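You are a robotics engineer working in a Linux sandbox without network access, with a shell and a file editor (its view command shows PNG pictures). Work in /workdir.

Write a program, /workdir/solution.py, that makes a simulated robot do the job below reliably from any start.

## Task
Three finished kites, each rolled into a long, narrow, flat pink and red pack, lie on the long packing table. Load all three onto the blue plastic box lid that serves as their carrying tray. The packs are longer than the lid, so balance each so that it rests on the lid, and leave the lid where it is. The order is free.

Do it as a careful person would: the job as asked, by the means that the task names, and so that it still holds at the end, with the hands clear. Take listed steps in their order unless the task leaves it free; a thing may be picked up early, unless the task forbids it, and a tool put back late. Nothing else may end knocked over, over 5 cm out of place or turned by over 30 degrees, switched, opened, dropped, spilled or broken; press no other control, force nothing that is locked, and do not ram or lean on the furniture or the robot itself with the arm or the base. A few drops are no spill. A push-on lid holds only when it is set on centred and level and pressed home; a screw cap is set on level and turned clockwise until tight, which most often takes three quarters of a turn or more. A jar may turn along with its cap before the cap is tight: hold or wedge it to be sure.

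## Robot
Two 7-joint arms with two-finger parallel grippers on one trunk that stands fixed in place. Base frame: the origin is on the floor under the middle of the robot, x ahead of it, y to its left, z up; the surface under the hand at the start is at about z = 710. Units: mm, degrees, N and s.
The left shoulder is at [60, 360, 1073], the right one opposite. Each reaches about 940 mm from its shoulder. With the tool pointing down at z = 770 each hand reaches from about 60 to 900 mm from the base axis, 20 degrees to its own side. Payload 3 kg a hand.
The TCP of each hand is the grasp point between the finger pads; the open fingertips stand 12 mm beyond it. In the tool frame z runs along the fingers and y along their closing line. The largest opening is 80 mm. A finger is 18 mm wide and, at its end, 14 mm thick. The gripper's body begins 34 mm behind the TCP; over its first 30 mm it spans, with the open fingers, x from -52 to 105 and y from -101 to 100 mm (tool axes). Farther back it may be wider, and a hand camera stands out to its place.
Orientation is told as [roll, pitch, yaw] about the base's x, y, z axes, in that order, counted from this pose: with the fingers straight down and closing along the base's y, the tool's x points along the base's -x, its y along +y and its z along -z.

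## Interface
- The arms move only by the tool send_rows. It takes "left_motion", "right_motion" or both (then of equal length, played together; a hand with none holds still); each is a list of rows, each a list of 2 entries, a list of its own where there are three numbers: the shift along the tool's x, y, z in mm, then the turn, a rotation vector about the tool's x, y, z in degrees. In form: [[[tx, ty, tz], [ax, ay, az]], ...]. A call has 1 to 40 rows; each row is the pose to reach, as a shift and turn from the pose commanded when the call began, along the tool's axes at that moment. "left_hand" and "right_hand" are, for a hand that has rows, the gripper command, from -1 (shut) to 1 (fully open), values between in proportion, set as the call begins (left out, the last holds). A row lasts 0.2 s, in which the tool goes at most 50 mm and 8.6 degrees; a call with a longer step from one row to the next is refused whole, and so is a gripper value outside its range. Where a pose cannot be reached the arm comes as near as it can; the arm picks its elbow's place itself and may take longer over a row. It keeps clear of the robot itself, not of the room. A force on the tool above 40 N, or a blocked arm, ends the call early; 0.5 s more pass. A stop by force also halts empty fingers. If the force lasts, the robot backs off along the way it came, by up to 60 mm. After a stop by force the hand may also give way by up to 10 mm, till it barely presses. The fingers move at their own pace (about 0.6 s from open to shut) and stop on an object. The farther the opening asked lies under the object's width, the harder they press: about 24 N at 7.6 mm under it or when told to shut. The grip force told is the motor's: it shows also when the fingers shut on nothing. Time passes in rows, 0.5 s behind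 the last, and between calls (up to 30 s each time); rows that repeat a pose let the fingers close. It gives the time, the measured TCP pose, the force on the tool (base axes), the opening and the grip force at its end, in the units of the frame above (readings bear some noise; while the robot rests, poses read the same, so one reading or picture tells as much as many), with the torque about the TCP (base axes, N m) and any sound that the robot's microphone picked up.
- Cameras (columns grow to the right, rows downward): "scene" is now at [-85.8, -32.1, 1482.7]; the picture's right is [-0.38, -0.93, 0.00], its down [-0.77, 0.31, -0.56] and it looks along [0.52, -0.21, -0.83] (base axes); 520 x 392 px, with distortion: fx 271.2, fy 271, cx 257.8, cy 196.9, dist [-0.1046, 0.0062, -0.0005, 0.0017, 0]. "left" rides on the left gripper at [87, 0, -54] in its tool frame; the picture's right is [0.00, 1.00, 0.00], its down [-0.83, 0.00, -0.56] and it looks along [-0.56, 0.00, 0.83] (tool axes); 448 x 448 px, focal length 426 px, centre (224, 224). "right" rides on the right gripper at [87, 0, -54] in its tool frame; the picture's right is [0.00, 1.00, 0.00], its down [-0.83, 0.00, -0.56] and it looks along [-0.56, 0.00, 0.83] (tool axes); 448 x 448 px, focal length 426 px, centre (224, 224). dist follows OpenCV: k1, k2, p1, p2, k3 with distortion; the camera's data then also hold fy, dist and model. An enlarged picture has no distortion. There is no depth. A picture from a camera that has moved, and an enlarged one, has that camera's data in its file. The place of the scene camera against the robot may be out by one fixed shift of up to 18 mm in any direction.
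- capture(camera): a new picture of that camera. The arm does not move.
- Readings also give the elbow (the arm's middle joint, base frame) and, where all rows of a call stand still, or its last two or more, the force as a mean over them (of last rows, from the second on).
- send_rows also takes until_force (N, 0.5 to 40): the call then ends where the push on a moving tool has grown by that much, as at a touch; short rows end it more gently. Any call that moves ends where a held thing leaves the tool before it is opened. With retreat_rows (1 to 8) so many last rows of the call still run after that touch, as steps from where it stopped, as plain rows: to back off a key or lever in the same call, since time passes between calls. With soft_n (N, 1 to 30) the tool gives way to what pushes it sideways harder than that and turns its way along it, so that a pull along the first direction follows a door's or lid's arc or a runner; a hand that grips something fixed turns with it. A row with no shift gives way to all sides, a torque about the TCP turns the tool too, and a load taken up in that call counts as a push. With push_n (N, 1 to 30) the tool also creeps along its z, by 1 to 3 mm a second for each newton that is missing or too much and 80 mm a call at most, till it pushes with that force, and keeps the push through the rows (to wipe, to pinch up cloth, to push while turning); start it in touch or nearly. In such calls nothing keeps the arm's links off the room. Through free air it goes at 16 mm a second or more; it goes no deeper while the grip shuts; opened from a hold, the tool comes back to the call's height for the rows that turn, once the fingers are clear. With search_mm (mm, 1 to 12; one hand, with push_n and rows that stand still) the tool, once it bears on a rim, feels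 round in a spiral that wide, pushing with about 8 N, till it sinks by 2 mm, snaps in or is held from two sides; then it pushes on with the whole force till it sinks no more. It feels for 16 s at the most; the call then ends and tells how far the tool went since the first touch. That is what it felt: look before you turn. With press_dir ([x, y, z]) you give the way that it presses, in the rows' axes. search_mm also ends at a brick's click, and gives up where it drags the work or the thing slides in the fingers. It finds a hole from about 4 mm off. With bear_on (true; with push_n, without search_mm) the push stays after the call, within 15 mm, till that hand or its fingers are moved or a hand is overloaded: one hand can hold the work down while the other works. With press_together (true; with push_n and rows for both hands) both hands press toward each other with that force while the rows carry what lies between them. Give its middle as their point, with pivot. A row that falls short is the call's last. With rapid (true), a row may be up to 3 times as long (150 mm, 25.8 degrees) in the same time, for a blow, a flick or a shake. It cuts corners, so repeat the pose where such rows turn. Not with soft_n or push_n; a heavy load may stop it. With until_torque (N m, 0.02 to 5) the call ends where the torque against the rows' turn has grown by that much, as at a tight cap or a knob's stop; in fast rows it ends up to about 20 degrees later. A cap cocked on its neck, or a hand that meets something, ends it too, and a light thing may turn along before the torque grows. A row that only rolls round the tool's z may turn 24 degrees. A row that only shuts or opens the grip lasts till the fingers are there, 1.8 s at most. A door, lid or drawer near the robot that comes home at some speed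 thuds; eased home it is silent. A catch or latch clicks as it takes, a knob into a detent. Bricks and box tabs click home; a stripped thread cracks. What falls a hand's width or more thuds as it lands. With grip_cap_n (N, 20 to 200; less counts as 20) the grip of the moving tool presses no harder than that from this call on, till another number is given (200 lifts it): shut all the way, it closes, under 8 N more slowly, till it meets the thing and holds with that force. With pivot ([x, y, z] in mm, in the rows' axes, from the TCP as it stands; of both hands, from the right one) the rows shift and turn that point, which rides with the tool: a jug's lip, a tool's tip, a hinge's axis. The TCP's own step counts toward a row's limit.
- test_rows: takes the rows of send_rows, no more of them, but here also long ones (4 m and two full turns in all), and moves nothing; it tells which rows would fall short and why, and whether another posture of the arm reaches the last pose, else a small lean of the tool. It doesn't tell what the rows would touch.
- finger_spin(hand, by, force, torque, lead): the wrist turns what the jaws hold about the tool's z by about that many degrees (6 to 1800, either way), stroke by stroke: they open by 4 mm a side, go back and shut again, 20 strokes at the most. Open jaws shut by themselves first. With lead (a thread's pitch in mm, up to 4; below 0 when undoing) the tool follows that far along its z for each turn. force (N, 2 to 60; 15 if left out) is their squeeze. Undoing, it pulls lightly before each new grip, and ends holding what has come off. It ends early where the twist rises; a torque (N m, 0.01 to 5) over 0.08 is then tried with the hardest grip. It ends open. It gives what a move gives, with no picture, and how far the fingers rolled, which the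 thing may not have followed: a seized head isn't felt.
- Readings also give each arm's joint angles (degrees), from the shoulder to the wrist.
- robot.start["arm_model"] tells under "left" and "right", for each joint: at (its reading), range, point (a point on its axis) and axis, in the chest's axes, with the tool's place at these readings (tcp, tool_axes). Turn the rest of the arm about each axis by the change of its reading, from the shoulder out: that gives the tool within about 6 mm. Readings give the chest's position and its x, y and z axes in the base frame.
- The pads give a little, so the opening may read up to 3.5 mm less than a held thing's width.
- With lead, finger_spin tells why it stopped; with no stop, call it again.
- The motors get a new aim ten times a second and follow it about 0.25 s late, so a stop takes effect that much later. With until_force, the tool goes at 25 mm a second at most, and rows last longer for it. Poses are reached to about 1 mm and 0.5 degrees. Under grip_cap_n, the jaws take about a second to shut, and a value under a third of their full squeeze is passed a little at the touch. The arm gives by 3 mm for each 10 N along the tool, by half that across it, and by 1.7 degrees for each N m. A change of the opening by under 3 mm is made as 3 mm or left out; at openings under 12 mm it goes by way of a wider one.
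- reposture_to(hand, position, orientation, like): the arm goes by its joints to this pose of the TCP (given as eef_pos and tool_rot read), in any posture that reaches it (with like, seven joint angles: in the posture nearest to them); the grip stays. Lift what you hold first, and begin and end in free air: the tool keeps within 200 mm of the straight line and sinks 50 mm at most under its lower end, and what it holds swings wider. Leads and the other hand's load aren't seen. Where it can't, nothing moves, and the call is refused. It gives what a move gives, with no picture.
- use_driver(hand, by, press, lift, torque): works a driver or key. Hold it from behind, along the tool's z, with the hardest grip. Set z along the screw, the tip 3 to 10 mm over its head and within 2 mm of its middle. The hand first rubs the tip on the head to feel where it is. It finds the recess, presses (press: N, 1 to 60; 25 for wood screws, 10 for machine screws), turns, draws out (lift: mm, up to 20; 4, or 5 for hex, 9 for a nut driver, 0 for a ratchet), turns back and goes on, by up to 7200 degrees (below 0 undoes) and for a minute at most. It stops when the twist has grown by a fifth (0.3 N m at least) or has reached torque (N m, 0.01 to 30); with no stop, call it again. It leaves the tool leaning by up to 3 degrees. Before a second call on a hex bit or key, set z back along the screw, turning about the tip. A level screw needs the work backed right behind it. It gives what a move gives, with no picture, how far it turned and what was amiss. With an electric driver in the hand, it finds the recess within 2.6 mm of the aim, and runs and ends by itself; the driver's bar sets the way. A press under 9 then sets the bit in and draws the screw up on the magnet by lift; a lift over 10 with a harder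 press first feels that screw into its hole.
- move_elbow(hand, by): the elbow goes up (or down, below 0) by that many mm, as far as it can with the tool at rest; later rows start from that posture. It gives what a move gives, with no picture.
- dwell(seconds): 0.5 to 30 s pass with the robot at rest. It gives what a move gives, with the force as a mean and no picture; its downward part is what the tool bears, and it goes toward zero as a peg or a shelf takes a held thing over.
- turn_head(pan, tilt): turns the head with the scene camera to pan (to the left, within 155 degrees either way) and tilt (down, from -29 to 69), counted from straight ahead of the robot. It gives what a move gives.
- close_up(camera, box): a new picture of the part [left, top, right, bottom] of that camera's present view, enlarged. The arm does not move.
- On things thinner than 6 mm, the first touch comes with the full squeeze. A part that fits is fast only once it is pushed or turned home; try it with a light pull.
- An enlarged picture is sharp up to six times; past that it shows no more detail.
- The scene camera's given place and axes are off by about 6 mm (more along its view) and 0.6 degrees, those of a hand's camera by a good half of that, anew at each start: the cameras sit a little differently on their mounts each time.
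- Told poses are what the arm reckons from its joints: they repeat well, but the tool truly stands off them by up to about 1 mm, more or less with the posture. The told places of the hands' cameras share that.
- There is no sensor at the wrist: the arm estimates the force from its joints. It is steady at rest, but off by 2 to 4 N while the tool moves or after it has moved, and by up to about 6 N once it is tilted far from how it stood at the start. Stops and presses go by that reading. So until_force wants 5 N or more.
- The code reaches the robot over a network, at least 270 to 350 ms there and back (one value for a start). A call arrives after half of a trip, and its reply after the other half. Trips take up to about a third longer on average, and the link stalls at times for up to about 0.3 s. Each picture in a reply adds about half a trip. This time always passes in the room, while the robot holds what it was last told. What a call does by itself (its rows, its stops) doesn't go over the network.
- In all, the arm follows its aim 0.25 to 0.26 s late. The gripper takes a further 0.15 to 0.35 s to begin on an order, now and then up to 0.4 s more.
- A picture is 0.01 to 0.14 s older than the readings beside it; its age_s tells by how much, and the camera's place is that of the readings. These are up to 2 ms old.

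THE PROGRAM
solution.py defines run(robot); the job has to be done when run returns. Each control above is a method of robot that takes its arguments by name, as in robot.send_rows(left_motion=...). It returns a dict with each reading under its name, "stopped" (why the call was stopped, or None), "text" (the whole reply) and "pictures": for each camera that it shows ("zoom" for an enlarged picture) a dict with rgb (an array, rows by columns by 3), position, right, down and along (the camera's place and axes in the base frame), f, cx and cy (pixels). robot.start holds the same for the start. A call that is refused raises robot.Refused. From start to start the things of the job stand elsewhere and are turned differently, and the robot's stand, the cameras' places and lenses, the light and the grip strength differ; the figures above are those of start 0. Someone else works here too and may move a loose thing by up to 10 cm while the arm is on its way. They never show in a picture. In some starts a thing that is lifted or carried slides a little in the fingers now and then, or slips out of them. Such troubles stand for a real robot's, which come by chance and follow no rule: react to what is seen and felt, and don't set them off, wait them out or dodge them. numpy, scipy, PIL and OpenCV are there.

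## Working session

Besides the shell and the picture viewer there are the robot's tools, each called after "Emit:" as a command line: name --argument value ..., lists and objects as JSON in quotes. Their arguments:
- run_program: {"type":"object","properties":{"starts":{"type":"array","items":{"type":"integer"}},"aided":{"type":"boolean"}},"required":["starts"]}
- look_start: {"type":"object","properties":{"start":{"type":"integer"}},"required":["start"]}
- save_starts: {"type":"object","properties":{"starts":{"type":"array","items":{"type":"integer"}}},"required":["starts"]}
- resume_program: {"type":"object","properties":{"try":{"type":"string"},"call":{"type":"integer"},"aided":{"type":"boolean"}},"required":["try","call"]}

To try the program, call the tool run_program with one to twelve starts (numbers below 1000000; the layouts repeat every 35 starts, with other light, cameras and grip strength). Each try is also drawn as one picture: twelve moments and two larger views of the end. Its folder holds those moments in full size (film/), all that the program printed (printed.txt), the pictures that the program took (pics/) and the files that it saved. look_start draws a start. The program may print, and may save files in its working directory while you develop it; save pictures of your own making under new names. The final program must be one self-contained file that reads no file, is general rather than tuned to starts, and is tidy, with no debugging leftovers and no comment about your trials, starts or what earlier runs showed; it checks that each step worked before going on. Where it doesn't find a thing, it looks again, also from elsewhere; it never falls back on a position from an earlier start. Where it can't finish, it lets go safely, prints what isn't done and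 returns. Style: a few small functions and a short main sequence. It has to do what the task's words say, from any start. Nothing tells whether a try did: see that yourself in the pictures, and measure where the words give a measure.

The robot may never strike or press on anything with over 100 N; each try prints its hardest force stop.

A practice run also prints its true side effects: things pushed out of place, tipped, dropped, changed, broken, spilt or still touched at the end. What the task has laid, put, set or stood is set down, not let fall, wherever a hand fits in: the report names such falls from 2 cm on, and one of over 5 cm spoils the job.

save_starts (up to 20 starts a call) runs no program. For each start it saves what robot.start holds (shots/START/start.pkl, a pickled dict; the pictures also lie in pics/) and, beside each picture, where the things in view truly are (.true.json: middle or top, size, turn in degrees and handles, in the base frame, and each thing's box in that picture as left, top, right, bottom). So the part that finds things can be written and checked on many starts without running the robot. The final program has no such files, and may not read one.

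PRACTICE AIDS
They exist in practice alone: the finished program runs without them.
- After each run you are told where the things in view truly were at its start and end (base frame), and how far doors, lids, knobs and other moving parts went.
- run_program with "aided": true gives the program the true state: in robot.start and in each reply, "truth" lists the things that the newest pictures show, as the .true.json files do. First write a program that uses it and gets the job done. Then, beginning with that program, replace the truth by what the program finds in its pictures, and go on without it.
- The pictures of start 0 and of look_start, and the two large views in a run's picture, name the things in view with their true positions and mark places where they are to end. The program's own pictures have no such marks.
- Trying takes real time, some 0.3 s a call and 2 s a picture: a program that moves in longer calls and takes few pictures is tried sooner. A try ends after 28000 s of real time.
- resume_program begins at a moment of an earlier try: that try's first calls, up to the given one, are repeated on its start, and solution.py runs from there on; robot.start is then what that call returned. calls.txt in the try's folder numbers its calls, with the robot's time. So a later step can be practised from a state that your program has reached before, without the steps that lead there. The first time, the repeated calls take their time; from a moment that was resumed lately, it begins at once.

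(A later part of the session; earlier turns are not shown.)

```bash
cd /workdir && cat dev/main.py && cat dev/wrap.py && cat dev/rep.py
```

```text
"""Load the three packed kites side by side onto the blue box lid.

Each round surveys the table, moves one pack that is not yet seated and parks the arm again, so a
pack that slipped or was moved is simply met anew. A "place" is an array [x, y, angle] in the base
frame (mm, degrees); its angle is that of the thing's long side, or the yaw of a hand.
"""
from collections import namedtuple

import cv2
import numpy as np
from scipy.spatial.transform import Rotation

TABLE_Z = 710.0
PACK = (690.0, 48.0, 8.0)           # length, width, height
LID = (400.0, 290.0, 23.0)
PACK_COUNT = 3
SLOT_PITCH = 82.0                   # leaves room for a finger between two packs
SEATED = (45.0, 20.0, 5.0)          # along, across, turn: how near its slot a pack has to lie
ROUNDS = 20

SHOULDER = {"right": np.array([60.0, -360.0]), "left": np.array([60.0, 360.0])}
PARK = {"right": np.array([380.0, -540.0, 0.0]), "left": np.array([380.0, 520.0, 0.0])}
PARK_JOINTS = [-28.0, -33.0, 0.0, 135.0, 0.0, 78.0, -28.0]   # elbow up, out of the head's view
PARK_Z, CLEAR_Z, HOVER_Z = 1170.0, 880.0, 800.0
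REACH = (230.0, 760.0)              # of a hand that points down, from its shoulder, with a margin
REACH_MARGIN = 25.0
MOUNT_X = 195.0                     # packs stay ahead of this line, clear of the robot's mount
FINGERTIP, FINGER_THICKNESS, FULL_OPENING = 12.0, 14.0, 80.0
FINGER_ROOM = 28.0                  # the least gap beside a pack that a finger is put into
CARRY_HEIGHT = 45.0                 # of a carried pack over the table
EASY_OFFSET = 100.0                 # how far from its middle a pack is readily held
TOUCH_N = 7.0

HEAD_VIEWS = ((-10.0, 52.0), (-28.0, 48.0), (8.0, 56.0))
WORK_AREA, WORK_RADIUS = np.array([680.0, -130.0, 0.0]), 620.0
MAP_ORIGIN, MAP_STEP = np.array([0.0, -1050.0]), 2.0
MAP_POINTS = MAP_ORIGIN + MAP_STEP * np.dstack(np.meshgrid(np.arange(700), np.arange(875)))
CLEAR_FIT, PARTIAL_FIT = 0.6, 0.25  # scores of a thing in full view, and of one partly hidden

Move = namedtuple("Move", "cost hand pack offset target")


# ---------------------------------------------------------------- plane geometry

def wrap(angle):
    """The same line direction, between -90 and 90 degrees."""
    return (angle + 90.0) % 180.0 - 90.0


def axes(place):
    """Rows: the unit vectors along and across a place."""
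    c, s = np.cos(np.radians(place[2])), np.sin(np.radians(place[2]))
    return np.array([[c, s], [-s, c]])


def shifted(place, along=0.0, across=0.0, turn=0.0):
    return np.append(place[:2] + np.array([along, across]) @ axes(place), place[2] + turn)


def relative(place, origin):
    """Along, across and turn of a place, seen from another."""
    return np.append(axes(origin) @ (place[:2] - origin[:2]), wrap(place[2] - origin[2]))


def near(place, origin, tolerance):
    return bool(np.all(np.abs(relative(place, origin)) <= tolerance))


def facing_like(place, other):
    """The place, with the one of its two directions that the wrist comes to best from the other's."""
    angle = other[2] + wrap(place[2] - other[2])
    return np.append(place[:2], angle if abs(angle) <= 105 else wrap(angle))


def distance_to_box(points, place, size):
    outside = np.abs((points - place[:2]) @ axes(place).T) - np.array(size[:2]) / 2
    return np.linalg.norm(np.maximum(outside, 0.0), axis=-1)


def centre_line(pack):
    return pack[:2] + np.linspace(-0.5, 0.5, 70)[:, None] * PACK[0] * axes(pack)[0]


def gap_between(pack, place, size):
    return distance_to_box(centre_line(pack), place, size).min() - PACK[1] / 2


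def over_lid(place, lid):
    return distance_to_box(place[:2], lid, LID) == 0


def mount_overlap(pack):
    """How far a pack's near corner reaches over the line before the robot's mount."""
    return max(0.0, MOUNT_X - pack[0] + np.abs(axes(pack)[:, 0]) @ PACK[:2] / 2)


def underside_z(pack, offset, lid):
    """Height of a pack's underside, offset along it: on the table, on the lid, or sloping between."""
    if over_lid(pack, lid):
        return TABLE_Z + LID[2]
    spots = np.linspace(-0.5, 0.5, 70) * PACK[0]
    borne = spots[distance_to_box(centre_line(pack), lid, LID) == 0]
    if not len(borne):
        return TABLE_Z
    rim = borne[np.abs(borne).argmin()]
    foot = -np.copysign(PACK[0] / 2, rim)
    return TABLE_Z + LID[2] * (offset - foot) / (rim - foot)


# ---------------------------------------------------------------- finding things in a picture

def evidence(picture, size):
    """Per pixel: positive for the thing's colours, negative for its surroundings', 0 for grey."""
    hsv = cv2.cvtColor(picture["rgb"].astype(np.float32) / 255, cv2.COLOR_RGB2HSV)
    hue, saturation, value = cv2.split(hsv)
    coloured = (saturation > 0.22) & (value > 0.12)
    woody = (hue > 20) & (hue < 50) & (saturation > 0.3)
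    wood_hue = min(np.median(hue[woody]), 33.0) if woody.mean() > 0.1 else 30.0
    ground = coloured & (hue > wood_hue - 8) & (hue < 195)
    blue = coloured & (hue > 216) & (hue < 238)
    red = coloured & ((hue < wood_hue - 11) | (hue > 255))
    return np.float32(1.0 * blue - ground if size is LID else 1.0 * red - ground - 0.5 * blue)


def top_view(picture, size, underside):
    """The picture's evidence for a thing that lies at a given height, as a map seen from above."""
    z = underside + size[2] * (0.5 if size is LID else 0.75)
    rays = np.dstack([MAP_POINTS, np.full(MAP_POINTS.shape[:2], z)]) - picture["position"]
    depth = np.maximum(rays @ picture["along"], 1.0)
    x, y = rays @ picture["right"] / depth, rays @ picture["down"] / depth
    r = x * x + y * y
    k1, k2, p1, p2, k3 = picture.get("dist", np.zeros(5))
    gain = 1 + r * (k1 + r * (k2 + r * k3))
    u = picture["f"] * (x * gain + 2 * p1 * x * y + p2 * (r + 2 * x * x))
    v = picture.get("fy", picture["f"]) * (y * gain + p1 * (r + 2 * y * y) + 2 * p2 * x * y)
    pixels = np.dstack([u + picture["cx"], v + picture["cy"]]) - 0.5
    pixels[r > 2.2] = -9.0
    return cv2.remap(evidence(picture, size), np.float32(pixels), None, cv2.INTER_LINEAR)


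def search_box(view, size, guess, span, step):
    """The place within span (along, across, turn) of the guess where a box fits best, and its score."""
    inner = np.round(np.array(size[:2]) / 2 / step).astype(int)
    outer = inner + np.round(np.array([24.0, 12.0]) / step).astype(int)
    slack = np.round(np.array(span[:2]) / step).astype(int)
    half = outer + slack
    turns = int(np.ceil(np.radians(span[2]) * size[0] / (3 * step)))
    best = guess, -np.inf
    for turn in np.linspace(-span[2], span[2], 2 * turns + 1):
        place = shifted(guess, turn=turn)
        corner = shifted(place, *(-half * step))[:2]
        to_map = np.column_stack([axes(place).T * step, corner - MAP_ORIGIN]) / MAP_STEP
        patch = cv2.warpAffine(view, to_map, tuple(2 * half + 1), flags=cv2.INTER_LINEAR | cv2.WARP_INVERSE_MAP)
        inside, around = (cv2.boxFilter(patch, -1, tuple(2 * h + 1), normalize=False) for h in (inner, outer))
        score = (inside - 0.7 * (around - inside)) / np.prod(2 * inner + 1)
        score = score[outer[1]:-outer[1], outer[0]:-outer[0]]
        row, column = np.unravel_index(score.argmax(), score.shape)
        if score[row, column] > best[1]:
            best = shifted(place, *((np.array([column, row]) - slack) * step)), score[row, column]
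    return best


def fit_box(view, size, guess, span, least_score):
    """The box's place, searched coarsely and then finely; None if it fits too badly."""
    rough, _ = search_box(view, size, guess, span, 4.0)
    place, score = search_box(view, size, rough, np.minimum(span, (10.0, 10.0, 2.0)), 1.0)
    DEBUG('fit', size[0], place, score)
    return place if score >= least_score else None


def locate(picture, size, guess, underside, span, least_score=PARTIAL_FIT):
    return fit_box(top_view(picture, size, underside), size, guess, span, least_score)


def find_things(picture):
    """The lid (or None) and the packs that the picture shows, anywhere in the work area."""
    anywhere = (WORK_RADIUS, WORK_RADIUS, 90.0)
    lid = locate(picture, LID, WORK_AREA, TABLE_Z, anywhere, CLEAR_FIT / 2)
    if lid is None:
        return None, []
    view, packs = top_view(picture, PACK, TABLE_Z), []
    while len(packs) < PACK_COUNT:
        pack = fit_box(view, PACK, WORK_AREA, anywhere, CLEAR_FIT)
        if pack is None:
            break
        view[distance_to_box(MAP_POINTS, pack, PACK) < 4] = 0
        underside = underside_z(pack, 0.0, lid)
        closer = picture["position"][:2] - pack[:2]
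        pack[:2] += closer * (underside - TABLE_Z) / (picture["position"][2] - TABLE_Z)
        if underside > TABLE_Z:
            pack = locate(picture, PACK, pack, underside, (20.0, 8.0, 1.0), -np.inf)
        packs.append(np.append(pack[:2], wrap(pack[2])))
    return lid, packs


# ---------------------------------------------------------------- the robot

class Rig:
    """The robot with its latest readings; the hands always point down."""

    def __init__(self, robot):
        self.robot, self.state, self.head_shift = robot, robot.start, np.zeros(3)

    def place(self, hand):
        return np.append(self.state[hand + "_eef_pos"][:2], self.state[hand + "_tool_rot"][2])

    def z(self, hand):
        return self.state[hand + "_eef_pos"][2]

    def holds_pack(self, hand):
        return abs(self.state[hand + "_gripper_width"] - PACK[1]) < 7

    def picture(self, camera):
        picture = dict(self.robot.capture(camera=camera)["pictures"][camera])
        if camera == "scene":
            picture["position"] = picture["position"] + self.head_shift
        return picture

    def follow(self, hand, path, opening=None, **options):
        """Pass through a list of (place, z); False if the robot stopped on the way."""
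        if opening is not None:
            options[hand + "_hand"] = 2 * opening / FULL_OPENING - 1
        down = Rotation.from_euler("y", 180, degrees=True)
        for first in range(0, len(path), 40):
            back = (Rotation.from_euler("xyz", self.state[hand + "_tool_rot"], degrees=True) * down).inv()
            rows = [[back.apply(np.append(place[:2], z) - self.state[hand + "_eef_pos"]).tolist(),
                     (back * Rotation.from_euler("z", place[2], degrees=True) * down).as_rotvec(degrees=True).tolist()]
                    for place, z in path[first:first + 40]]
            self.state = self.robot.send_rows(**{hand + "_motion": rows}, **options)
            if self.state["stopped"]:
                return False
        return True

    def line(self, hand, place, z, pace):
        """A straight path that starts and ends softly, at pace mm a row on average."""
        start, start_z = self.place(hand), self.z(hand)
        length = np.linalg.norm(np.append(place[:2] - start[:2], z - start_z))
        rows = int(max(length, 6 * abs(place[2] - start[2])) / pace) + 2
        t = np.minimum(np.arange(1, rows + 2) / rows, 1.0)
        return [(start + s * (place - start), start_z + s * (z - start_z)) for s in t * t * (3 - 2 * t)]

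    def go(self, hand, place, z, pace=31.0, **options):
        """True if the hand arrived."""
        self.follow(hand, self.line(hand, place, z, pace), **options)
        return near(self.place(hand), place, (6.0, 6.0, 2.0)) and abs(self.z(hand) - z) < 6

    def set_fingers(self, hand, opening):
        self.follow(hand, [(self.place(hand), self.z(hand))] * 5, opening)

    def lower(self, hand, place, surface, lowest):
        """Go down until something is touched, which should be the surface, or to the lowest height."""
        for _ in range(3):
            before = self.z(hand)
            heights = np.linspace(before, lowest + FINGERTIP - 5, int(abs(before - lowest - FINGERTIP + 5) / 1.3) + 2)[1:]
            touched = not self.follow(hand, [(place, z) for z in heights], until_force=TOUCH_N)
            if not touched or self.z(hand) < surface + FINGERTIP + 5 or before - self.z(hand) < 2:
                return

    def park(self, hand):
        if self.z(hand) < CLEAR_Z:
            self.go(hand, self.place(hand), CLEAR_Z, pace=20.0)
        try:
            self.state = self.robot.reposture_to(hand=hand, position=[*PARK[hand][:2], PARK_Z],
                                                 orientation=[0.0, 0.0, 0.0], like=PARK_JOINTS)
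        except self.robot.Refused:
            DEBUG('REFUSED')
            self.go(hand, PARK[hand], PARK_Z)


# ---------------------------------------------------------------- surveying

def survey(rig):
    """The lid and the packs, from the first of the head's views that shows them all, else the best."""
    best = None, []
    for pan, tilt in HEAD_VIEWS:
        if not np.allclose(rig.state["head pan, tilt"], (pan, tilt), atol=1.0):
            rig.state = rig.robot.turn_head(pan=pan, tilt=tilt)
        lid, packs = find_things(rig.picture("scene"))
        if lid is not None and len(packs) >= len(best[1]):
            best = lid, packs
        if len(packs) == PACK_COUNT:
            break
    DEBUG('survey', *best)
    return best


def align_head_camera(rig, lid, packs):
    """Shift the head camera's given place until it agrees with the hands' cameras on the things."""
    for hand, aim in (("right", lid), ("left", np.mean(packs, axis=0))):
        x, y = aim[:2] - PARK[hand][:2]
        rig.go(hand, shifted(PARK[hand], turn=np.degrees(np.arctan2(y, x))), PARK_Z)
    right, left, head = (rig.picture(camera) for camera in ("right", "left", "scene"))
    things = [(LID, lid, locate(right, LID, lid, TABLE_Z, (60.0, 60.0, 4.0)))]
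    things += [(PACK, pack, locate(left, PACK, pack, TABLE_Z, (60.0, 32.0, 2.0), CLEAR_FIT)) for pack in packs]
    pairs = [(locate(head, size, guess, TABLE_Z, (12.0, 12.0, 2.0), CLEAR_FIT), measured)
             for size, guess, measured in things]
    pairs = [(seen, measured) for seen, measured in pairs if seen is not None and measured is not None]
    if pairs:
        slopes = [(seen[:2] - head["position"][:2]) / (head["position"][2] - TABLE_Z) for seen, _ in pairs]
        effect = np.vstack([np.column_stack([np.eye(2), slope]) for slope in slopes])
        errors = np.concatenate([measured[:2] - seen[:2] for seen, measured in pairs])
        rig.head_shift += np.linalg.solve(effect.T @ effect + 0.03 * np.eye(3), effect.T @ errors)
    DEBUG('align', rig.head_shift, pairs)
    for hand in PARK:
        rig.park(hand)


# ---------------------------------------------------------------- planning

def in_reach(hand, place, margin=0.0):
    return REACH[0] - margin <= np.linalg.norm(place[:2] - SHOULDER[hand]) <= REACH[1] + margin


def offsets_in_reach(hand, *places):
    """The spots along a pack, nearest to its middle first, that the hand reaches at all these places."""
    offsets = np.array(sorted(range(-240, 241, 10), key=abs), float)
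    for place in places:
        distance = np.linalg.norm(place[:2] + offsets[:, None] * axes(place)[0] - SHOULDER[hand], axis=1)
        offsets = offsets[(distance >= REACH[0]) & (distance <= REACH[1])]
    return offsets


def least_offset(place):
    return min((abs(o) for hand in SHOULDER for o in offsets_in_reach(hand, place)[:1]), default=1000.0)


def seated(pack, slots):
    return any(near(pack, slot, SEATED) for slot in slots)


def plan_slots(lid, packs):
    """Three places side by side on the lid: lengthwise and centred, as far as the room allows."""
    on_table = sorted((pack for pack in packs if not over_lid(pack, lid)), key=lambda pack: pack[1])
    options = []
    for turn in range(-75, 91, 15):
        for shift in range(-70, 71, 10):
            middle = shifted(shifted(lid, turn=turn), shift)
            slots = [shifted(middle, across=k * SLOT_PITCH) for k in (-1, 0, 1)]
            if not all(over_lid(shifted(slot, along), lid) for slot in slots for along in (-110, 110)):
                continue
            cost = {0: 0, 90: 200}.get(turn, 250) + 2 * abs(shift) + max(map(least_offset, slots))
            cost += 2000 * any(mount_overlap(slot) for slot in slots)
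            cost += 500 * any(gap_between(slot, pack, PACK) < 0 for slot in slots for pack in on_table[1:])
            cost += sum(3 * abs(relative(pack, middle)[0]) - 1000 for pack in packs if seated(pack, slots))
            options.append((cost, slots))
    return min(options, key=lambda option: option[0])[1]


def finger_gaps(pack, offset, lid, others):
    """The free widths to the right and to the left of a pack, offset along it."""
    edges = np.array([shifted(pack, offset, side * PACK[1] / 2)[:2] for side in (-1, 1)])
    boxes = [(other, PACK) for other in others] + ([] if over_lid(pack, lid) else [(lid, LID)])
    gaps = np.full(2, 100.0)
    for place, size in boxes:
        distances = distance_to_box(edges, place, size)
        gaps[distances.argmin()] = min(gaps[distances.argmin()], distances.min())
        if not distances.any():
            gaps[:] = 0.0
    return gaps


def best_move(pack, target, lid, others):
    """The hand and the spot on the pack that bring it to the target most easily; None if none does."""
    target, moves = facing_like(target, pack), []
    for hand in SHOULDER:
        for offset in offsets_in_reach(hand, pack, target):
            crowded = finger_gaps(pack, offset, lid, others).min() < FINGER_ROOM
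            moves.append(Move(abs(offset) + 60 * crowded, hand, pack, offset, target))
    return min(moves, key=lambda move: move.cost, default=None)


def relay_move(pack, slot, lid, others):
    """The move to a free place on the table from which the slot is reached best, with the cost of both."""
    moves = []
    for x in range(560, 721, 40):
        for y in range(-120, 241, 20):
            stop = np.array([x, y, 0.0])
            room = min([gap_between(stop, lid, LID)] + [gap_between(stop, other, PACK) for other in others])
            if room < 40 or near(pack, stop, (30.0, 30.0, 10.0)):
                continue
            first, second = best_move(pack, stop, lid, others), best_move(stop, slot, lid, others)
            if first and second:
                way = np.linalg.norm(stop[:2] - pack[:2])
                moves.append(first._replace(cost=second.cost + 0.3 * first.cost + 0.05 * way))
    return min(moves, key=lambda move: move.cost, default=None)


def plan_move(pack, slots, lid, others):
    """Straight to a free slot if the pack can be held near its middle, else by way of a relay."""
    free = [slot for slot in slots if not any(near(other, slot, SEATED) for other in others)]
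    if over_lid(pack, lid):
        slot = min(free, key=lambda slot: abs(relative(pack, slot)[1]))
    else:
        slot = max(free, key=lambda slot: np.linalg.norm(slot[:2] - SHOULDER["left"]))
    direct = best_move(pack, slot, lid, others)
    if direct and abs(direct.offset) <= EASY_OFFSET:
        return direct
    relay = relay_move(pack, slot, lid, others)
    return relay if relay and (not direct or relay.cost < abs(direct.offset) - 20) else direct


# ---------------------------------------------------------------- handling a pack

def hover_over(rig, move, lid):
    """Bring the hand over its spot on the pack; that spot as seen from close by, None if the pack is gone."""
    spot = shifted(move.pack, move.offset)
    if not rig.go(move.hand, spot, HOVER_Z, opening=FULL_OPENING):
        return None
    underside = underside_z(move.pack, 0.0, lid)
    pack = locate(rig.picture("scene"), PACK, move.pack, underside, (110.0, 16.0, 2.0))
    if pack is None or not near(pack, move.pack, (30.0, 12.0, 2.0)):
        return None
    underside = underside_z(move.pack, move.offset, lid)
    spot = locate(rig.picture(move.hand), PACK, spot, underside, (0.0, 16.0, 0.0), 0.15)
    DEBUG('hover', spot)
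    return spot


def slide_aside(rig, hand, spot, underside, distance):
    """Press on the pack with shut fingers and draw it sideways, away from its neighbour."""
    top = underside + PACK[2]
    rig.go(hand, spot, top + FINGERTIP + 12, pace=15.0, opening=0.0)
    rig.lower(hand, spot, top, underside)
    rig.follow(hand, rig.line(hand, shifted(spot, across=distance), rig.z(hand), 4.0), push_n=6.0)


def grasp(rig, hand, spot, underside, gap):
    """Put the fingers down beside the pack and shut them; True if they hold it."""
    opening = min(FULL_OPENING, PACK[1] + gap - FINGER_THICKNESS) if gap > FINGER_ROOM / 2 else FULL_OPENING
    if not rig.go(hand, spot, underside + FINGERTIP + 18, pace=15.0, opening=opening):
        return False
    rig.lower(hand, spot, underside, underside)
    rig.set_fingers(hand, 0.0)
    return rig.holds_pack(hand)


def carry(rig, hand, target, offset, z):
    """Bring the held pack over the target, its end clear of the robot's mount; True if it is still held."""
    path = rig.line(hand, shifted(target, offset), z, 20.0)
    rig.follow(hand, [(place + [mount_overlap(shifted(place, -offset)), 0, 0], z) for place, z in path])
    return rig.holds_pack(hand)


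def bring_over_target(rig, move, lid, z):
    """Carry the pack over, following the lid if that has moved and allowing for a slide in the fingers."""
    hand, target, offset = move.hand, move.target, move.offset
    for _ in range(4):
        if not carry(rig, hand, target, offset, z):
            return False
        picture = rig.picture("scene")
        lid_now = locate(picture, LID, lid, TABLE_Z, (130.0, 130.0, 35.0))
        if lid_now is not None and over_lid(target, lid) and not near(lid_now, lid, (20.0, 20.0, 5.0)):
            target, lid = shifted(lid_now, *relative(target, lid)), lid_now
            target = facing_like(target, move.target)
        held = locate(picture, PACK, shifted(rig.place(hand), -offset), TABLE_Z + CARRY_HEIGHT, (110.0, 12.0, 1.0))
        if held is not None:
            offset = relative(rig.place(hand), held)[0]
        DEBUG('held', held, offset, lid_now)
        if near(rig.place(hand), shifted(target, offset), (22.0, 6.0, 2.0)):
            break
        if not in_reach(hand, shifted(target, offset), REACH_MARGIN):
            return carry(rig, hand, move.pack, move.offset, z)
    return True


def set_down(rig, hand, surface):
    """Lower the held pack until it is borne, and open the fingers just clear of it."""
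    rig.lower(hand, rig.place(hand), surface, TABLE_Z)
    rig.set_fingers(hand, PACK[1] + 12)


def make_move(rig, move, lid, others):
    """Do as much of the move as works; the next survey shows what came of it."""
    hand = move.hand
    spot = hover_over(rig, move, lid)
    if spot is None:
        return
    underside = underside_z(move.pack, move.offset, lid)
    right, left = finger_gaps(move.pack, move.offset, lid, others)
    DEBUG('gaps', right, left)
    if min(right, left) < FINGER_ROOM and abs(left - right) > 20:
        slide_aside(rig, hand, spot, underside, np.clip((left - right) / 2, -35.0, 35.0))
        return
    if grasp(rig, hand, spot, underside, min(right, left)):
        z = rig.z(hand) + CARRY_HEIGHT - LID[2] * over_lid(move.pack, lid)
        rig.go(hand, spot, z, pace=12.0)
        if rig.holds_pack(hand) and bring_over_target(rig, move, lid, z):
            set_down(rig, hand, TABLE_Z + LID[2] * over_lid(move.target, lid))
            return
    rig.set_fingers(hand, PACK[1] + 12)


def next_move(lid, packs, slots, earlier):
    """The move for the next pack: one that has just come to lie (it may be on top), else the rightmost."""
    waiting = [pack for pack in packs if not seated(pack, slots)]
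    waiting.sort(key=lambda pack: (any(near(pack, old, (25.0, 15.0, 3.0)) for old in earlier), pack[1]))
    for pack in waiting:
        move = plan_move(pack, slots, lid, [other for other in packs if other is not pack])
        if move:
            return move
    return None


def run(robot):
    rig = Rig(robot)
    for hand in PARK:
        rig.park(hand)
    lid, packs = survey(rig)
    if packs:
        align_head_camera(rig, lid, packs)
    earlier, loaded = [], 0
    for round_number in range(ROUNDS + 1):
        lid, packs = survey(rig)
        if lid is None:
            print("Not done: the lid was not found.")
            return
        slots = plan_slots(lid, packs)
        loaded = sum(seated(pack, slots) for pack in packs)
        move = next_move(lid, packs, slots, earlier)
        DEBUG('plan', slots, move)
        if move is None or round_number == ROUNDS:
            break
        make_move(rig, move, lid, [pack for pack in packs if pack is not move.pack])
        rig.park(move.hand)
        earlier = packs
    if loaded == PACK_COUNT:
        print("Done: all three packs lie balanced on the lid.")
    else:
        print(f"Not done: {PACK_COUNT - loaded} of the {PACK_COUNT} packs are not seated on the lid.")


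# ---- development only: logging
import sys as _sys
np.set_printoptions(precision=1, suppress=True, linewidth=200, legacy='1.25')
_LOG=[]
def _s(x):
    if isinstance(x,(list,tuple)): return '('+' '.join(map(_s,x))+')'
    if isinstance(x,(float,np.floating)): return '%.2f'%x
    if isinstance(x,np.ndarray): return '['+' '.join('%.1f'%v for v in x.ravel())+']'
    return str(x)
def DEBUG(*a): _LOG.append(' '.join(map(_s,a)))
class _Spy:
    def __init__(s,r): s.r=r; s.start=r.start; s.Refused=r.Refused; s.n=0; s.seen=None
    def __getattr__(s,name):
        f=getattr(s.r,name)
        def call(**k):
            r=f(**k); s.n+=1
            if name in('send_rows','reposture_to'):
                h=k.get('hand') or ('left' if 'left_motion' in k else 'right')
                DEBUG(' #%d'%s.n,r['time_s'],h,len(k.get(h+'_motion',[])),np.array(r[h+'_eef_pos']),np.array(r[h+'_tool_rot']),'w',r[h+'_gripper_width'],r[h+'_finger_force'],'F',np.array(r[h+'_ft_force']),'elb',np.array(r[h+'_elbow']),(r['stopped'] or '').replace('the force on the tool changed by as much as was asked','TOUCH').split('; the commanded')[0][:200], *[l for l in r['text'].split('\n') if 'sound' in l or 'hear' in l or 'short' in l])
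            else: DEBUG(' #%d'%s.n,name,k)
            if name=='capture' and 'truth' in r:
                t=[(t['name'][0],np.array(t['centre']+[wrap(t['yaw']-90*(t['name'][0]=='p'))]),t['foot_top_z']) for t in r['truth'] if t['name'] in('packed kite','box lid')]
                DEBUG('   TRUE',*['%s%s%d-%d'%(n,_s(c),*z) for n,c,z in t])
            return r
        return call
_run=run
def run(robot):
    _LOG.clear()
    try: _run(_Spy(robot))
    finally: open('log.txt','w').write('\n'.join(_LOG)+'\n')
import sys,re,glob
for d in sorted(glob.glob(f'/workdir/runs/{sys.argv[1]}*'),key=lambda x:int(x.split('start')[-1])):
    L=open(d+'/log.txt').read().split('\n')
    print('=====',d.split('/')[-1],open(d+'/printed.txt').read().strip()[-70:])
    out=[]
    for l in L:
        if l.startswith('plan'):
            m=re.search(r'\(\S+ (left|right) (\[.*?\]) (\S+) (\[.*?\])\)',l)
            out.append('\n  '+(f'{m[1][0]}{m[3][:-3]} {m[2]}>{m[4]}' if m else 'end'))
        elif l.startswith(' #') and 'elb' in l:
            t=re.sub(r'.*elb \[.*?\]','',l).strip()
            if t and 'TOUCH' not in t: out.append(l.split()[0]+' '+t)
            elif t: out.append('T'+l.split('[')[1].split(']')[0].split()[2])
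        elif l.startswith('REF'): out.append(l)
        elif 'turn_head' in l and '#3 ' not in l: out.append('HEAD')
        elif l.startswith('held'): out.append('h'+l.split()[-4 if l.endswith(']') else -2].split('.')[0])
        elif l.startswith('hover None'): out.append(l)
    print(' '.join(out))
```

```bash
cd /workdir && python3 dev/rep.py 007 | head -300
```

```text
===== 007_start0 Not done: 1 of the 3 packs are not seated on the lid.

  r0 [649.3 27.5 0.5]>[593.5 -447.3 79.4] T722.7 h-5 T746.2 
  r-10 [644.5 128.4 0.5]>[501.8 -421.3 75.6] T722.7 h-20 T746.2 
  l0 [647.0 227.0 0.4]>[600.0 160.0 0.0] T722.4 h-2 T722.2 
  r0 [607.0 165.0 0.0]>[424.8 -391.2 75.6] 
  r0 [606.0 165.0 0.0]>[422.7 -399.8 75.5] 
  r0 [606.0 165.0 0.0]>[424.2 -390.3 75.1] 
  r0 [606.0 165.0 0.0]>[423.2 -390.1 75.1] 
  r0 [607.0 165.0 0.0]>[425.1 -390.1 75.5] 
  r0 [605.0 165.0 0.2]>[424.9 -391.1 75.5] 
  r0 [606.0 165.0 0.0]>[424.2 -390.3 75.1] 
  r0 [606.0 165.0 0.2]>[424.9 -391.1 75.5] 
  r0 [606.0 165.0 0.2]>[425.1 -390.6 75.1] 
  r0 [606.0 165.0 0.0]>[423.9 -390.9 75.5] 
  r0 [607.0 165.0 0.2]>[424.8 -391.2 75.6] 
  r0 [606.0 165.0 0.0]>[424.5 -389.8 74.7] 
  r0 [606.0 165.0 0.2]>[421.6 -399.6 75.5] 
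  r0 [605.0 165.0 0.2]>[424.9 -391.1 75.5] 
  r0 [606.0 165.0 0.0]>[424.8 -391.2 75.6] 
  r0 [605.0 165.0 0.2]>[424.9 -391.1 75.5] 
  r0 [606.0 165.0 0.2]>[425.1 -390.6 75.1] 
  r0 [607.0 165.0 0.0]>[424.9 -391.1 75.5]
===== 007_start1 Done: all three packs lie balanced on the lid.

  r-150 [842.4 52.5 -1.5]>[728.4 -290.9 51.3] T722.3 h-154 T746.1 
  r-100 [698.2 169.7 -0.8]>[664.4 -239.7 51.3] T722.5 h-100 T746.4 
  l0 [700.9 267.7 -0.8]>[600.0 160.0 0.0] T722.4 h2 T722.5 
  r0 [599.0 159.5 -0.5]>[600.4 -188.5 51.3] T722.5 h-1 T746.1 
  end
===== 007_start2 Not done: 1 of the 3 packs are not seated on the lid.

  r-80 [791.0 28.0 2.7]>[885.6 -367.7 32.4] T722.5 #20 stopped in row 19 (right hand): the held thing left the tool 
  r-120 [693.1 152.3 1.0]>[901.3 -356.9 32.3] T722.5 h-123 T751.5 T751.5 
  r-50 [858.9 -277.6 22.2]>[848.3 -293.6 31.1] h-51 T741.9 
  l0 [701.8 227.4 0.5]>[600.0 160.0 0.0] T722.7 h-5 T722.7 
  r0 [605.0 166.0 0.2]>[805.0 -223.9 31.9] 
  r-10 [605.0 166.0 0.2]>[813.7 -219.8 31.5] 
  r0 [606.0 166.0 0.2]>[804.1 -224.4 31.9] 
  r-10 [606.0 166.0 0.2]>[813.2 -218.9 31.5] 
  r0 [606.0 166.0 0.2]>[804.6 -224.1 31.5] 
  r0 [606.0 166.0 0.2]>[805.0 -223.9 31.9] 
  r0 [607.0 166.0 0.2]>[805.0 -223.9 31.9] 
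  r0 [607.0 166.0 0.4]>[805.0 -223.9 31.9] 
  r0 [606.0 166.0 0.2]>[805.0 -223.9 31.9] 
  r0 [606.0 166.0 0.2]>[805.0 -223.9 31.9] 
  r0 [606.0 166.0 0.2]>[805.2 -225.0 31.5] 
  r-10 [605.0 166.0 0.2]>[813.1 -220.0 31.9] 
  r0 [605.0 166.0 0.2]>[805.2 -225.0 31.5] 
  r-10 [605.0 166.0 0.2]>[813.1 -220.0 31.9] 
  r0 [606.0 166.0 0.2]>[805.0 -223.9 31.9] 
  r0 [606.0 166.0 0.2]>[804.1 -224.4 31.9] 
  r0 [606.0 166.0 0.2]>[804.6 -224.1 31.5]
===== 007_start3 Done: all three packs lie balanced on the lid.

  r-80 [647.0 23.0 0.0]>[886.8 -293.0 -5.5] T722.4 h-57 h-47 T747.2 
  r-110 [648.0 123.0 0.0]>[905.9 -212.1 -6.0] T722.4 #36 stopped in row 11 (right hand): the held thing left the tool 
  r-110 [733.0 14.3 -1.8]>[904.9 -212.0 -6.0] T722.2 h-102 T745.9 
  r-140 [650.0 223.0 -0.2]>[914.4 -130.6 -6.0] T723.3 #61 stopped in row 6 (right hand): the held thing left the tool 
  r-140 [649.0 222.0 -0.2]>[914.4 -130.6 -6.0] T722.7 h-135 T746.9 
  end
===== 007_start4 Done: all three packs lie balanced on the lid.

  r-100 [658.0 72.0 0.0]>[908.1 -279.0 11.0] T722.8 h-97 T746.4 
  r-90 [650.5 189.0 -3.2]>[892.5 -198.5 10.6] T730.6 
  r-90 [647.8 155.3 -2.2]>[892.5 -198.5 11.0] T722.5 h-83 T746.2 
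  l0 [660.0 267.0 -0.2]>[640.0 220.0 0.0] T722.4 h2 T722.5 
  r-100 [641.0 217.0 -0.2]>[877.4 -117.9 10.6] T722.8 h-94 T746.5 
  end
===== 007_start5 Not done: the lid was not found.

  r-30 [712.7 61.6 0.8]>[672.8 -315.4 45.8] T722.2 h-32 T745.6 
  r-100 [697.8 171.4 0.5]>[614.0 -258.3 45.8] T722.3 h-102 T746.2 
  l0 [699.1 270.4 0.5]>[556.3 -200.0 45.4] T722.3 h1 T745.9 HEAD HEAD
===== 007_start6 Done: all three packs lie balanced on the lid.

  r0 [602.3 23.7 0.8]>[535.5 -450.0 61.1] T723.1 h-8 T746.1 
  r0 [601.6 122.7 0.5]>[466.0 -410.5 60.7] T723.1 h-6 T746.2 
  r-60 [604.9 221.8 0.5]>[394.6 -370.1 61.1] T723.4 h-65 T746.9 
  end
===== 007_start7 Not done: 1 of the 3 packs are not seated on the lid.

  r10 [645.0 27.0 -0.2]>[705.6 -545.6 -26.8] T722.0 h18 T745.8 
  r0 [657.9 103.4 2.2]>[740.8 -471.4 -26.8] T722.0 h8 T745.8 
  l0 [649.2 227.6 -0.8]>[600.0 160.0 0.0] T722.3 h0 T722.6 
  r0 [602.0 167.0 -0.2]>[779.5 -399.1 -26.8] 
  r0 [603.0 167.0 -0.2]>[780.4 -399.6 -26.8] 
  r0 [603.0 167.0 0.0]>[779.5 -399.1 -26.8] 
  r0 [603.0 167.0 -0.2]>[779.5 -399.1 -26.8] 
  r0 [603.0 167.0 -0.2]>[780.4 -399.6 -26.8] 
  r0 [602.0 167.0 -0.2]>[779.5 -399.1 -26.8] 
  r0 [602.0 167.0 -0.2]>[779.5 -399.1 -26.8] 
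  r0 [602.0 167.0 -0.2]>[779.5 -399.1 -26.8] 
  r0 [603.0 167.0 -0.2]>[780.4 -399.6 -26.8] 
  r0 [603.0 167.0 -0.2]>[779.5 -399.1 -26.8] 
  r0 [603.0 167.0 -0.2]>[779.5 -399.1 -26.8] 
  r0 [603.0 167.0 -0.2]>[780.4 -399.6 -26.8] 
  r0 [603.0 167.0 -0.2]>[779.5 -399.1 -26.8] 
  r0 [602.0 167.0 -0.2]>[779.5 -399.1 -26.8] 
  r0 [603.0 167.0 0.0]>[778.6 -398.7 -26.8] 
  r0 [603.0 167.0 -0.2]>[778.6 -398.7 -26.8] 
  r0 [603.0 167.0 0.0]>[779.5 -399.1 -26.8] 
  r0 [602.0 167.0 -0.2]>[779.5 -399.1 -26.8]
```

```bash
cd /workdir && grep -n "^plan" runs/007_start0/log.txt | sed -n 4,5p; awk '/^plan/{n++} n==4' runs/007_start0/log.txt | cut -c1-260; echo ======; awk '/^plan/{n++} n==3' runs/007_start5/log.txt | cut -c1-260 | tail -25
```

```text
135:plan ([583.7 -432.0 75.6] [504.2 -411.6 75.6] [424.8 -391.2 75.6]) (0.00 right [607.0 165.0 0.0] 0.00 [424.8 -391.2 75.6])
151:plan ([581.4 -440.9 75.5] [502.0 -420.3 75.5] [422.7 -399.8 75.5]) (0.00 right [606.0 165.0 0.0] 0.00 [422.7 -399.8 75.5])
plan ([583.7 -432.0 75.6] [504.2 -411.6 75.6] [424.8 -391.2 75.6]) (0.00 right [607.0 165.0 0.0] 0.00 [424.8 -391.2 75.6])
 #55 146.50 right 29 [606.5 164.7 800.3] [0.1 0.1 -0.1] w 80.00 0.10 F [0.3 -1.6 -0.4] elb [326.0 -189.1 1155.0] 
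 #56 capture {'camera': 'scene'}
   TRUE p[594.0 -447.0 737.0 79.0]733-741 b[507.0 -431.0 722.0 78.0]710-733 p[504.0 -417.0 737.0 75.0]733-741 p[607.0 159.0 714.0 0.0]710-718
fit 690.00 [485.0 165.0 0.2] 0.63
 #57 149.10 right 6 [606.4 165.3 880.2] [0.2 0.1 -0.1] w 80.00 0.10 F [-0.1 -1.2 -1.2] elb [314.9 -198.2 1196.2] 
 #58 152.80 right 0 [379.7 -540.1 1170.4] [0.2 -0.1 0.1] w 80.00 0.00 F [0.3 -2.8 -1.6] elb [-37.9 -301.9 1379.0] 
 #59 capture {'camera': 'scene'}
   TRUE p[594.0 -447.0 737.0 79.0]733-741 b[507.0 -431.0 722.0 78.0]710-733 p[504.0 -417.0 737.0 75.0]733-741 p[607.0 159.0 714.0 0.0]710-718
fit 400.00 [499.5 -430.0 75.5] 0.55
fit 690.00 [606.0 165.0 0.0] 1.02
fit 690.00 [528.1 -411.8 76.8] 0.89
fit 690.00 [506.3 -412.2 76.5] 0.94
fit 690.00 [611.3 -439.6 78.9] 0.76
fit 690.00 [590.0 -438.7 79.3] 0.81
survey [499.5 -430.0 75.5] ([606.0 165.0 0.0] [506.3 -412.2 76.5] [590.0 -438.7 79.3])
======
 #45 110.80 left 18 [699.6 270.0 722.3] [0.1 -0.1 0.0] w 80.10 0.10 F [1.7 0.5 2.0] elb [353.8 359.0 1216.0] stopped in row 18 (left hand): TOUCH
 #46 113.10 left 5 [699.5 269.9 722.4] [0.1 -0.1 0.0] w 47.30 24.50 F [1.6 -0.1 1.0] elb [353.8 359.0 1216.0] 
 #47 115.20 left 6 [699.3 271.0 767.4] [0.1 0.0 0.5] w 47.30 23.70 F [1.2 1.1 -0.1] elb [338.1 360.9 1244.8] 
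 #48 121.40 left 27 [559.2 -200.7 767.8] [0.1 0.0 45.7] w 47.30 24.30 F [3.4 1.9 0.0] elb [279.0 132.8 1157.1] 
 #49 capture {'camera': 'scene'}
   TRUE p[675.0 -315.0 737.0 45.0]733-741 b[610.0 -259.0 722.0 46.0]710-733 p[615.0 -258.0 737.0 45.0]733-741 p[562.0 -198.0 759.0 46.0]755-764
fit 400.00 [609.7 -255.6 47.5] 0.17
fit 690.00 [554.2 -198.7 46.9] 0.41
held [554.2 -198.7 46.9] 1.99 None
 #50 126.90 left 40 [558.6 -201.1 745.9] [0.1 0.0 45.7] w 47.30 23.90 F [0.2 1.5 2.7] elb [281.1 128.9 1142.2] stopped in row 20 (left hand): TOUCH
 #51 128.70 left 5 [558.6 -201.1 745.9] [0.1 0.0 45.7] w 60.20 0.10 F [0.0 1.4 2.0] elb [281.1 128.9 1142.2] 
 #52 131.30 left 9 [558.4 -200.2 879.9] [-0.1 0.0 45.7] w 60.20 0.10 F [1.1 0.6 0.7] elb [262.0 149.0 1218.9] 
 #53 135.20 left 0 [379.3 520.4 1170.1] [0.1 0.0 0.0] w 60.20 0.00 F [1.4 -0.4 0.9] elb [-51.1 304.8 1375.0] 
 #54 capture {'camera': 'scene'}
   TRUE p[675.0 -315.0 737.0 45.0]733-741 b[610.0 -259.0 722.0 46.0]710-733 p[615.0 -258.0 737.0 45.0]733-741 p[561.0 -198.0 737.0 46.0]733-741
fit 400.00 [613.3 -259.0 45.4] 0.25
 #55 turn_head {'pan': -28.0, 'tilt': 48.0}
 #56 capture {'camera': 'scene'}
   TRUE p[675.0 -315.0 737.0 45.0]733-741 b[610.0 -259.0 722.0 46.0]710-733 p[615.0 -258.0 737.0 45.0]733-741 p[561.0 -198.0 737.0 46.0]733-741
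fit 400.00 [613.4 -261.8 45.8] 0.25
 #57 turn_head {'pan': 8.0, 'tilt': 56.0}
 #58 capture {'camera': 'scene'}
   TRUE p[675.0 -315.0 737.0 45.0]733-741 b[610.0 -259.0 722.0 46.0]710-733 p[615.0 -258.0 737.0 45.0]733-741 p[561.0 -198.0 737.0 46.0]733-741
fit 400.00 [611.8 -254.8 45.8] 0.27
survey None ()
```

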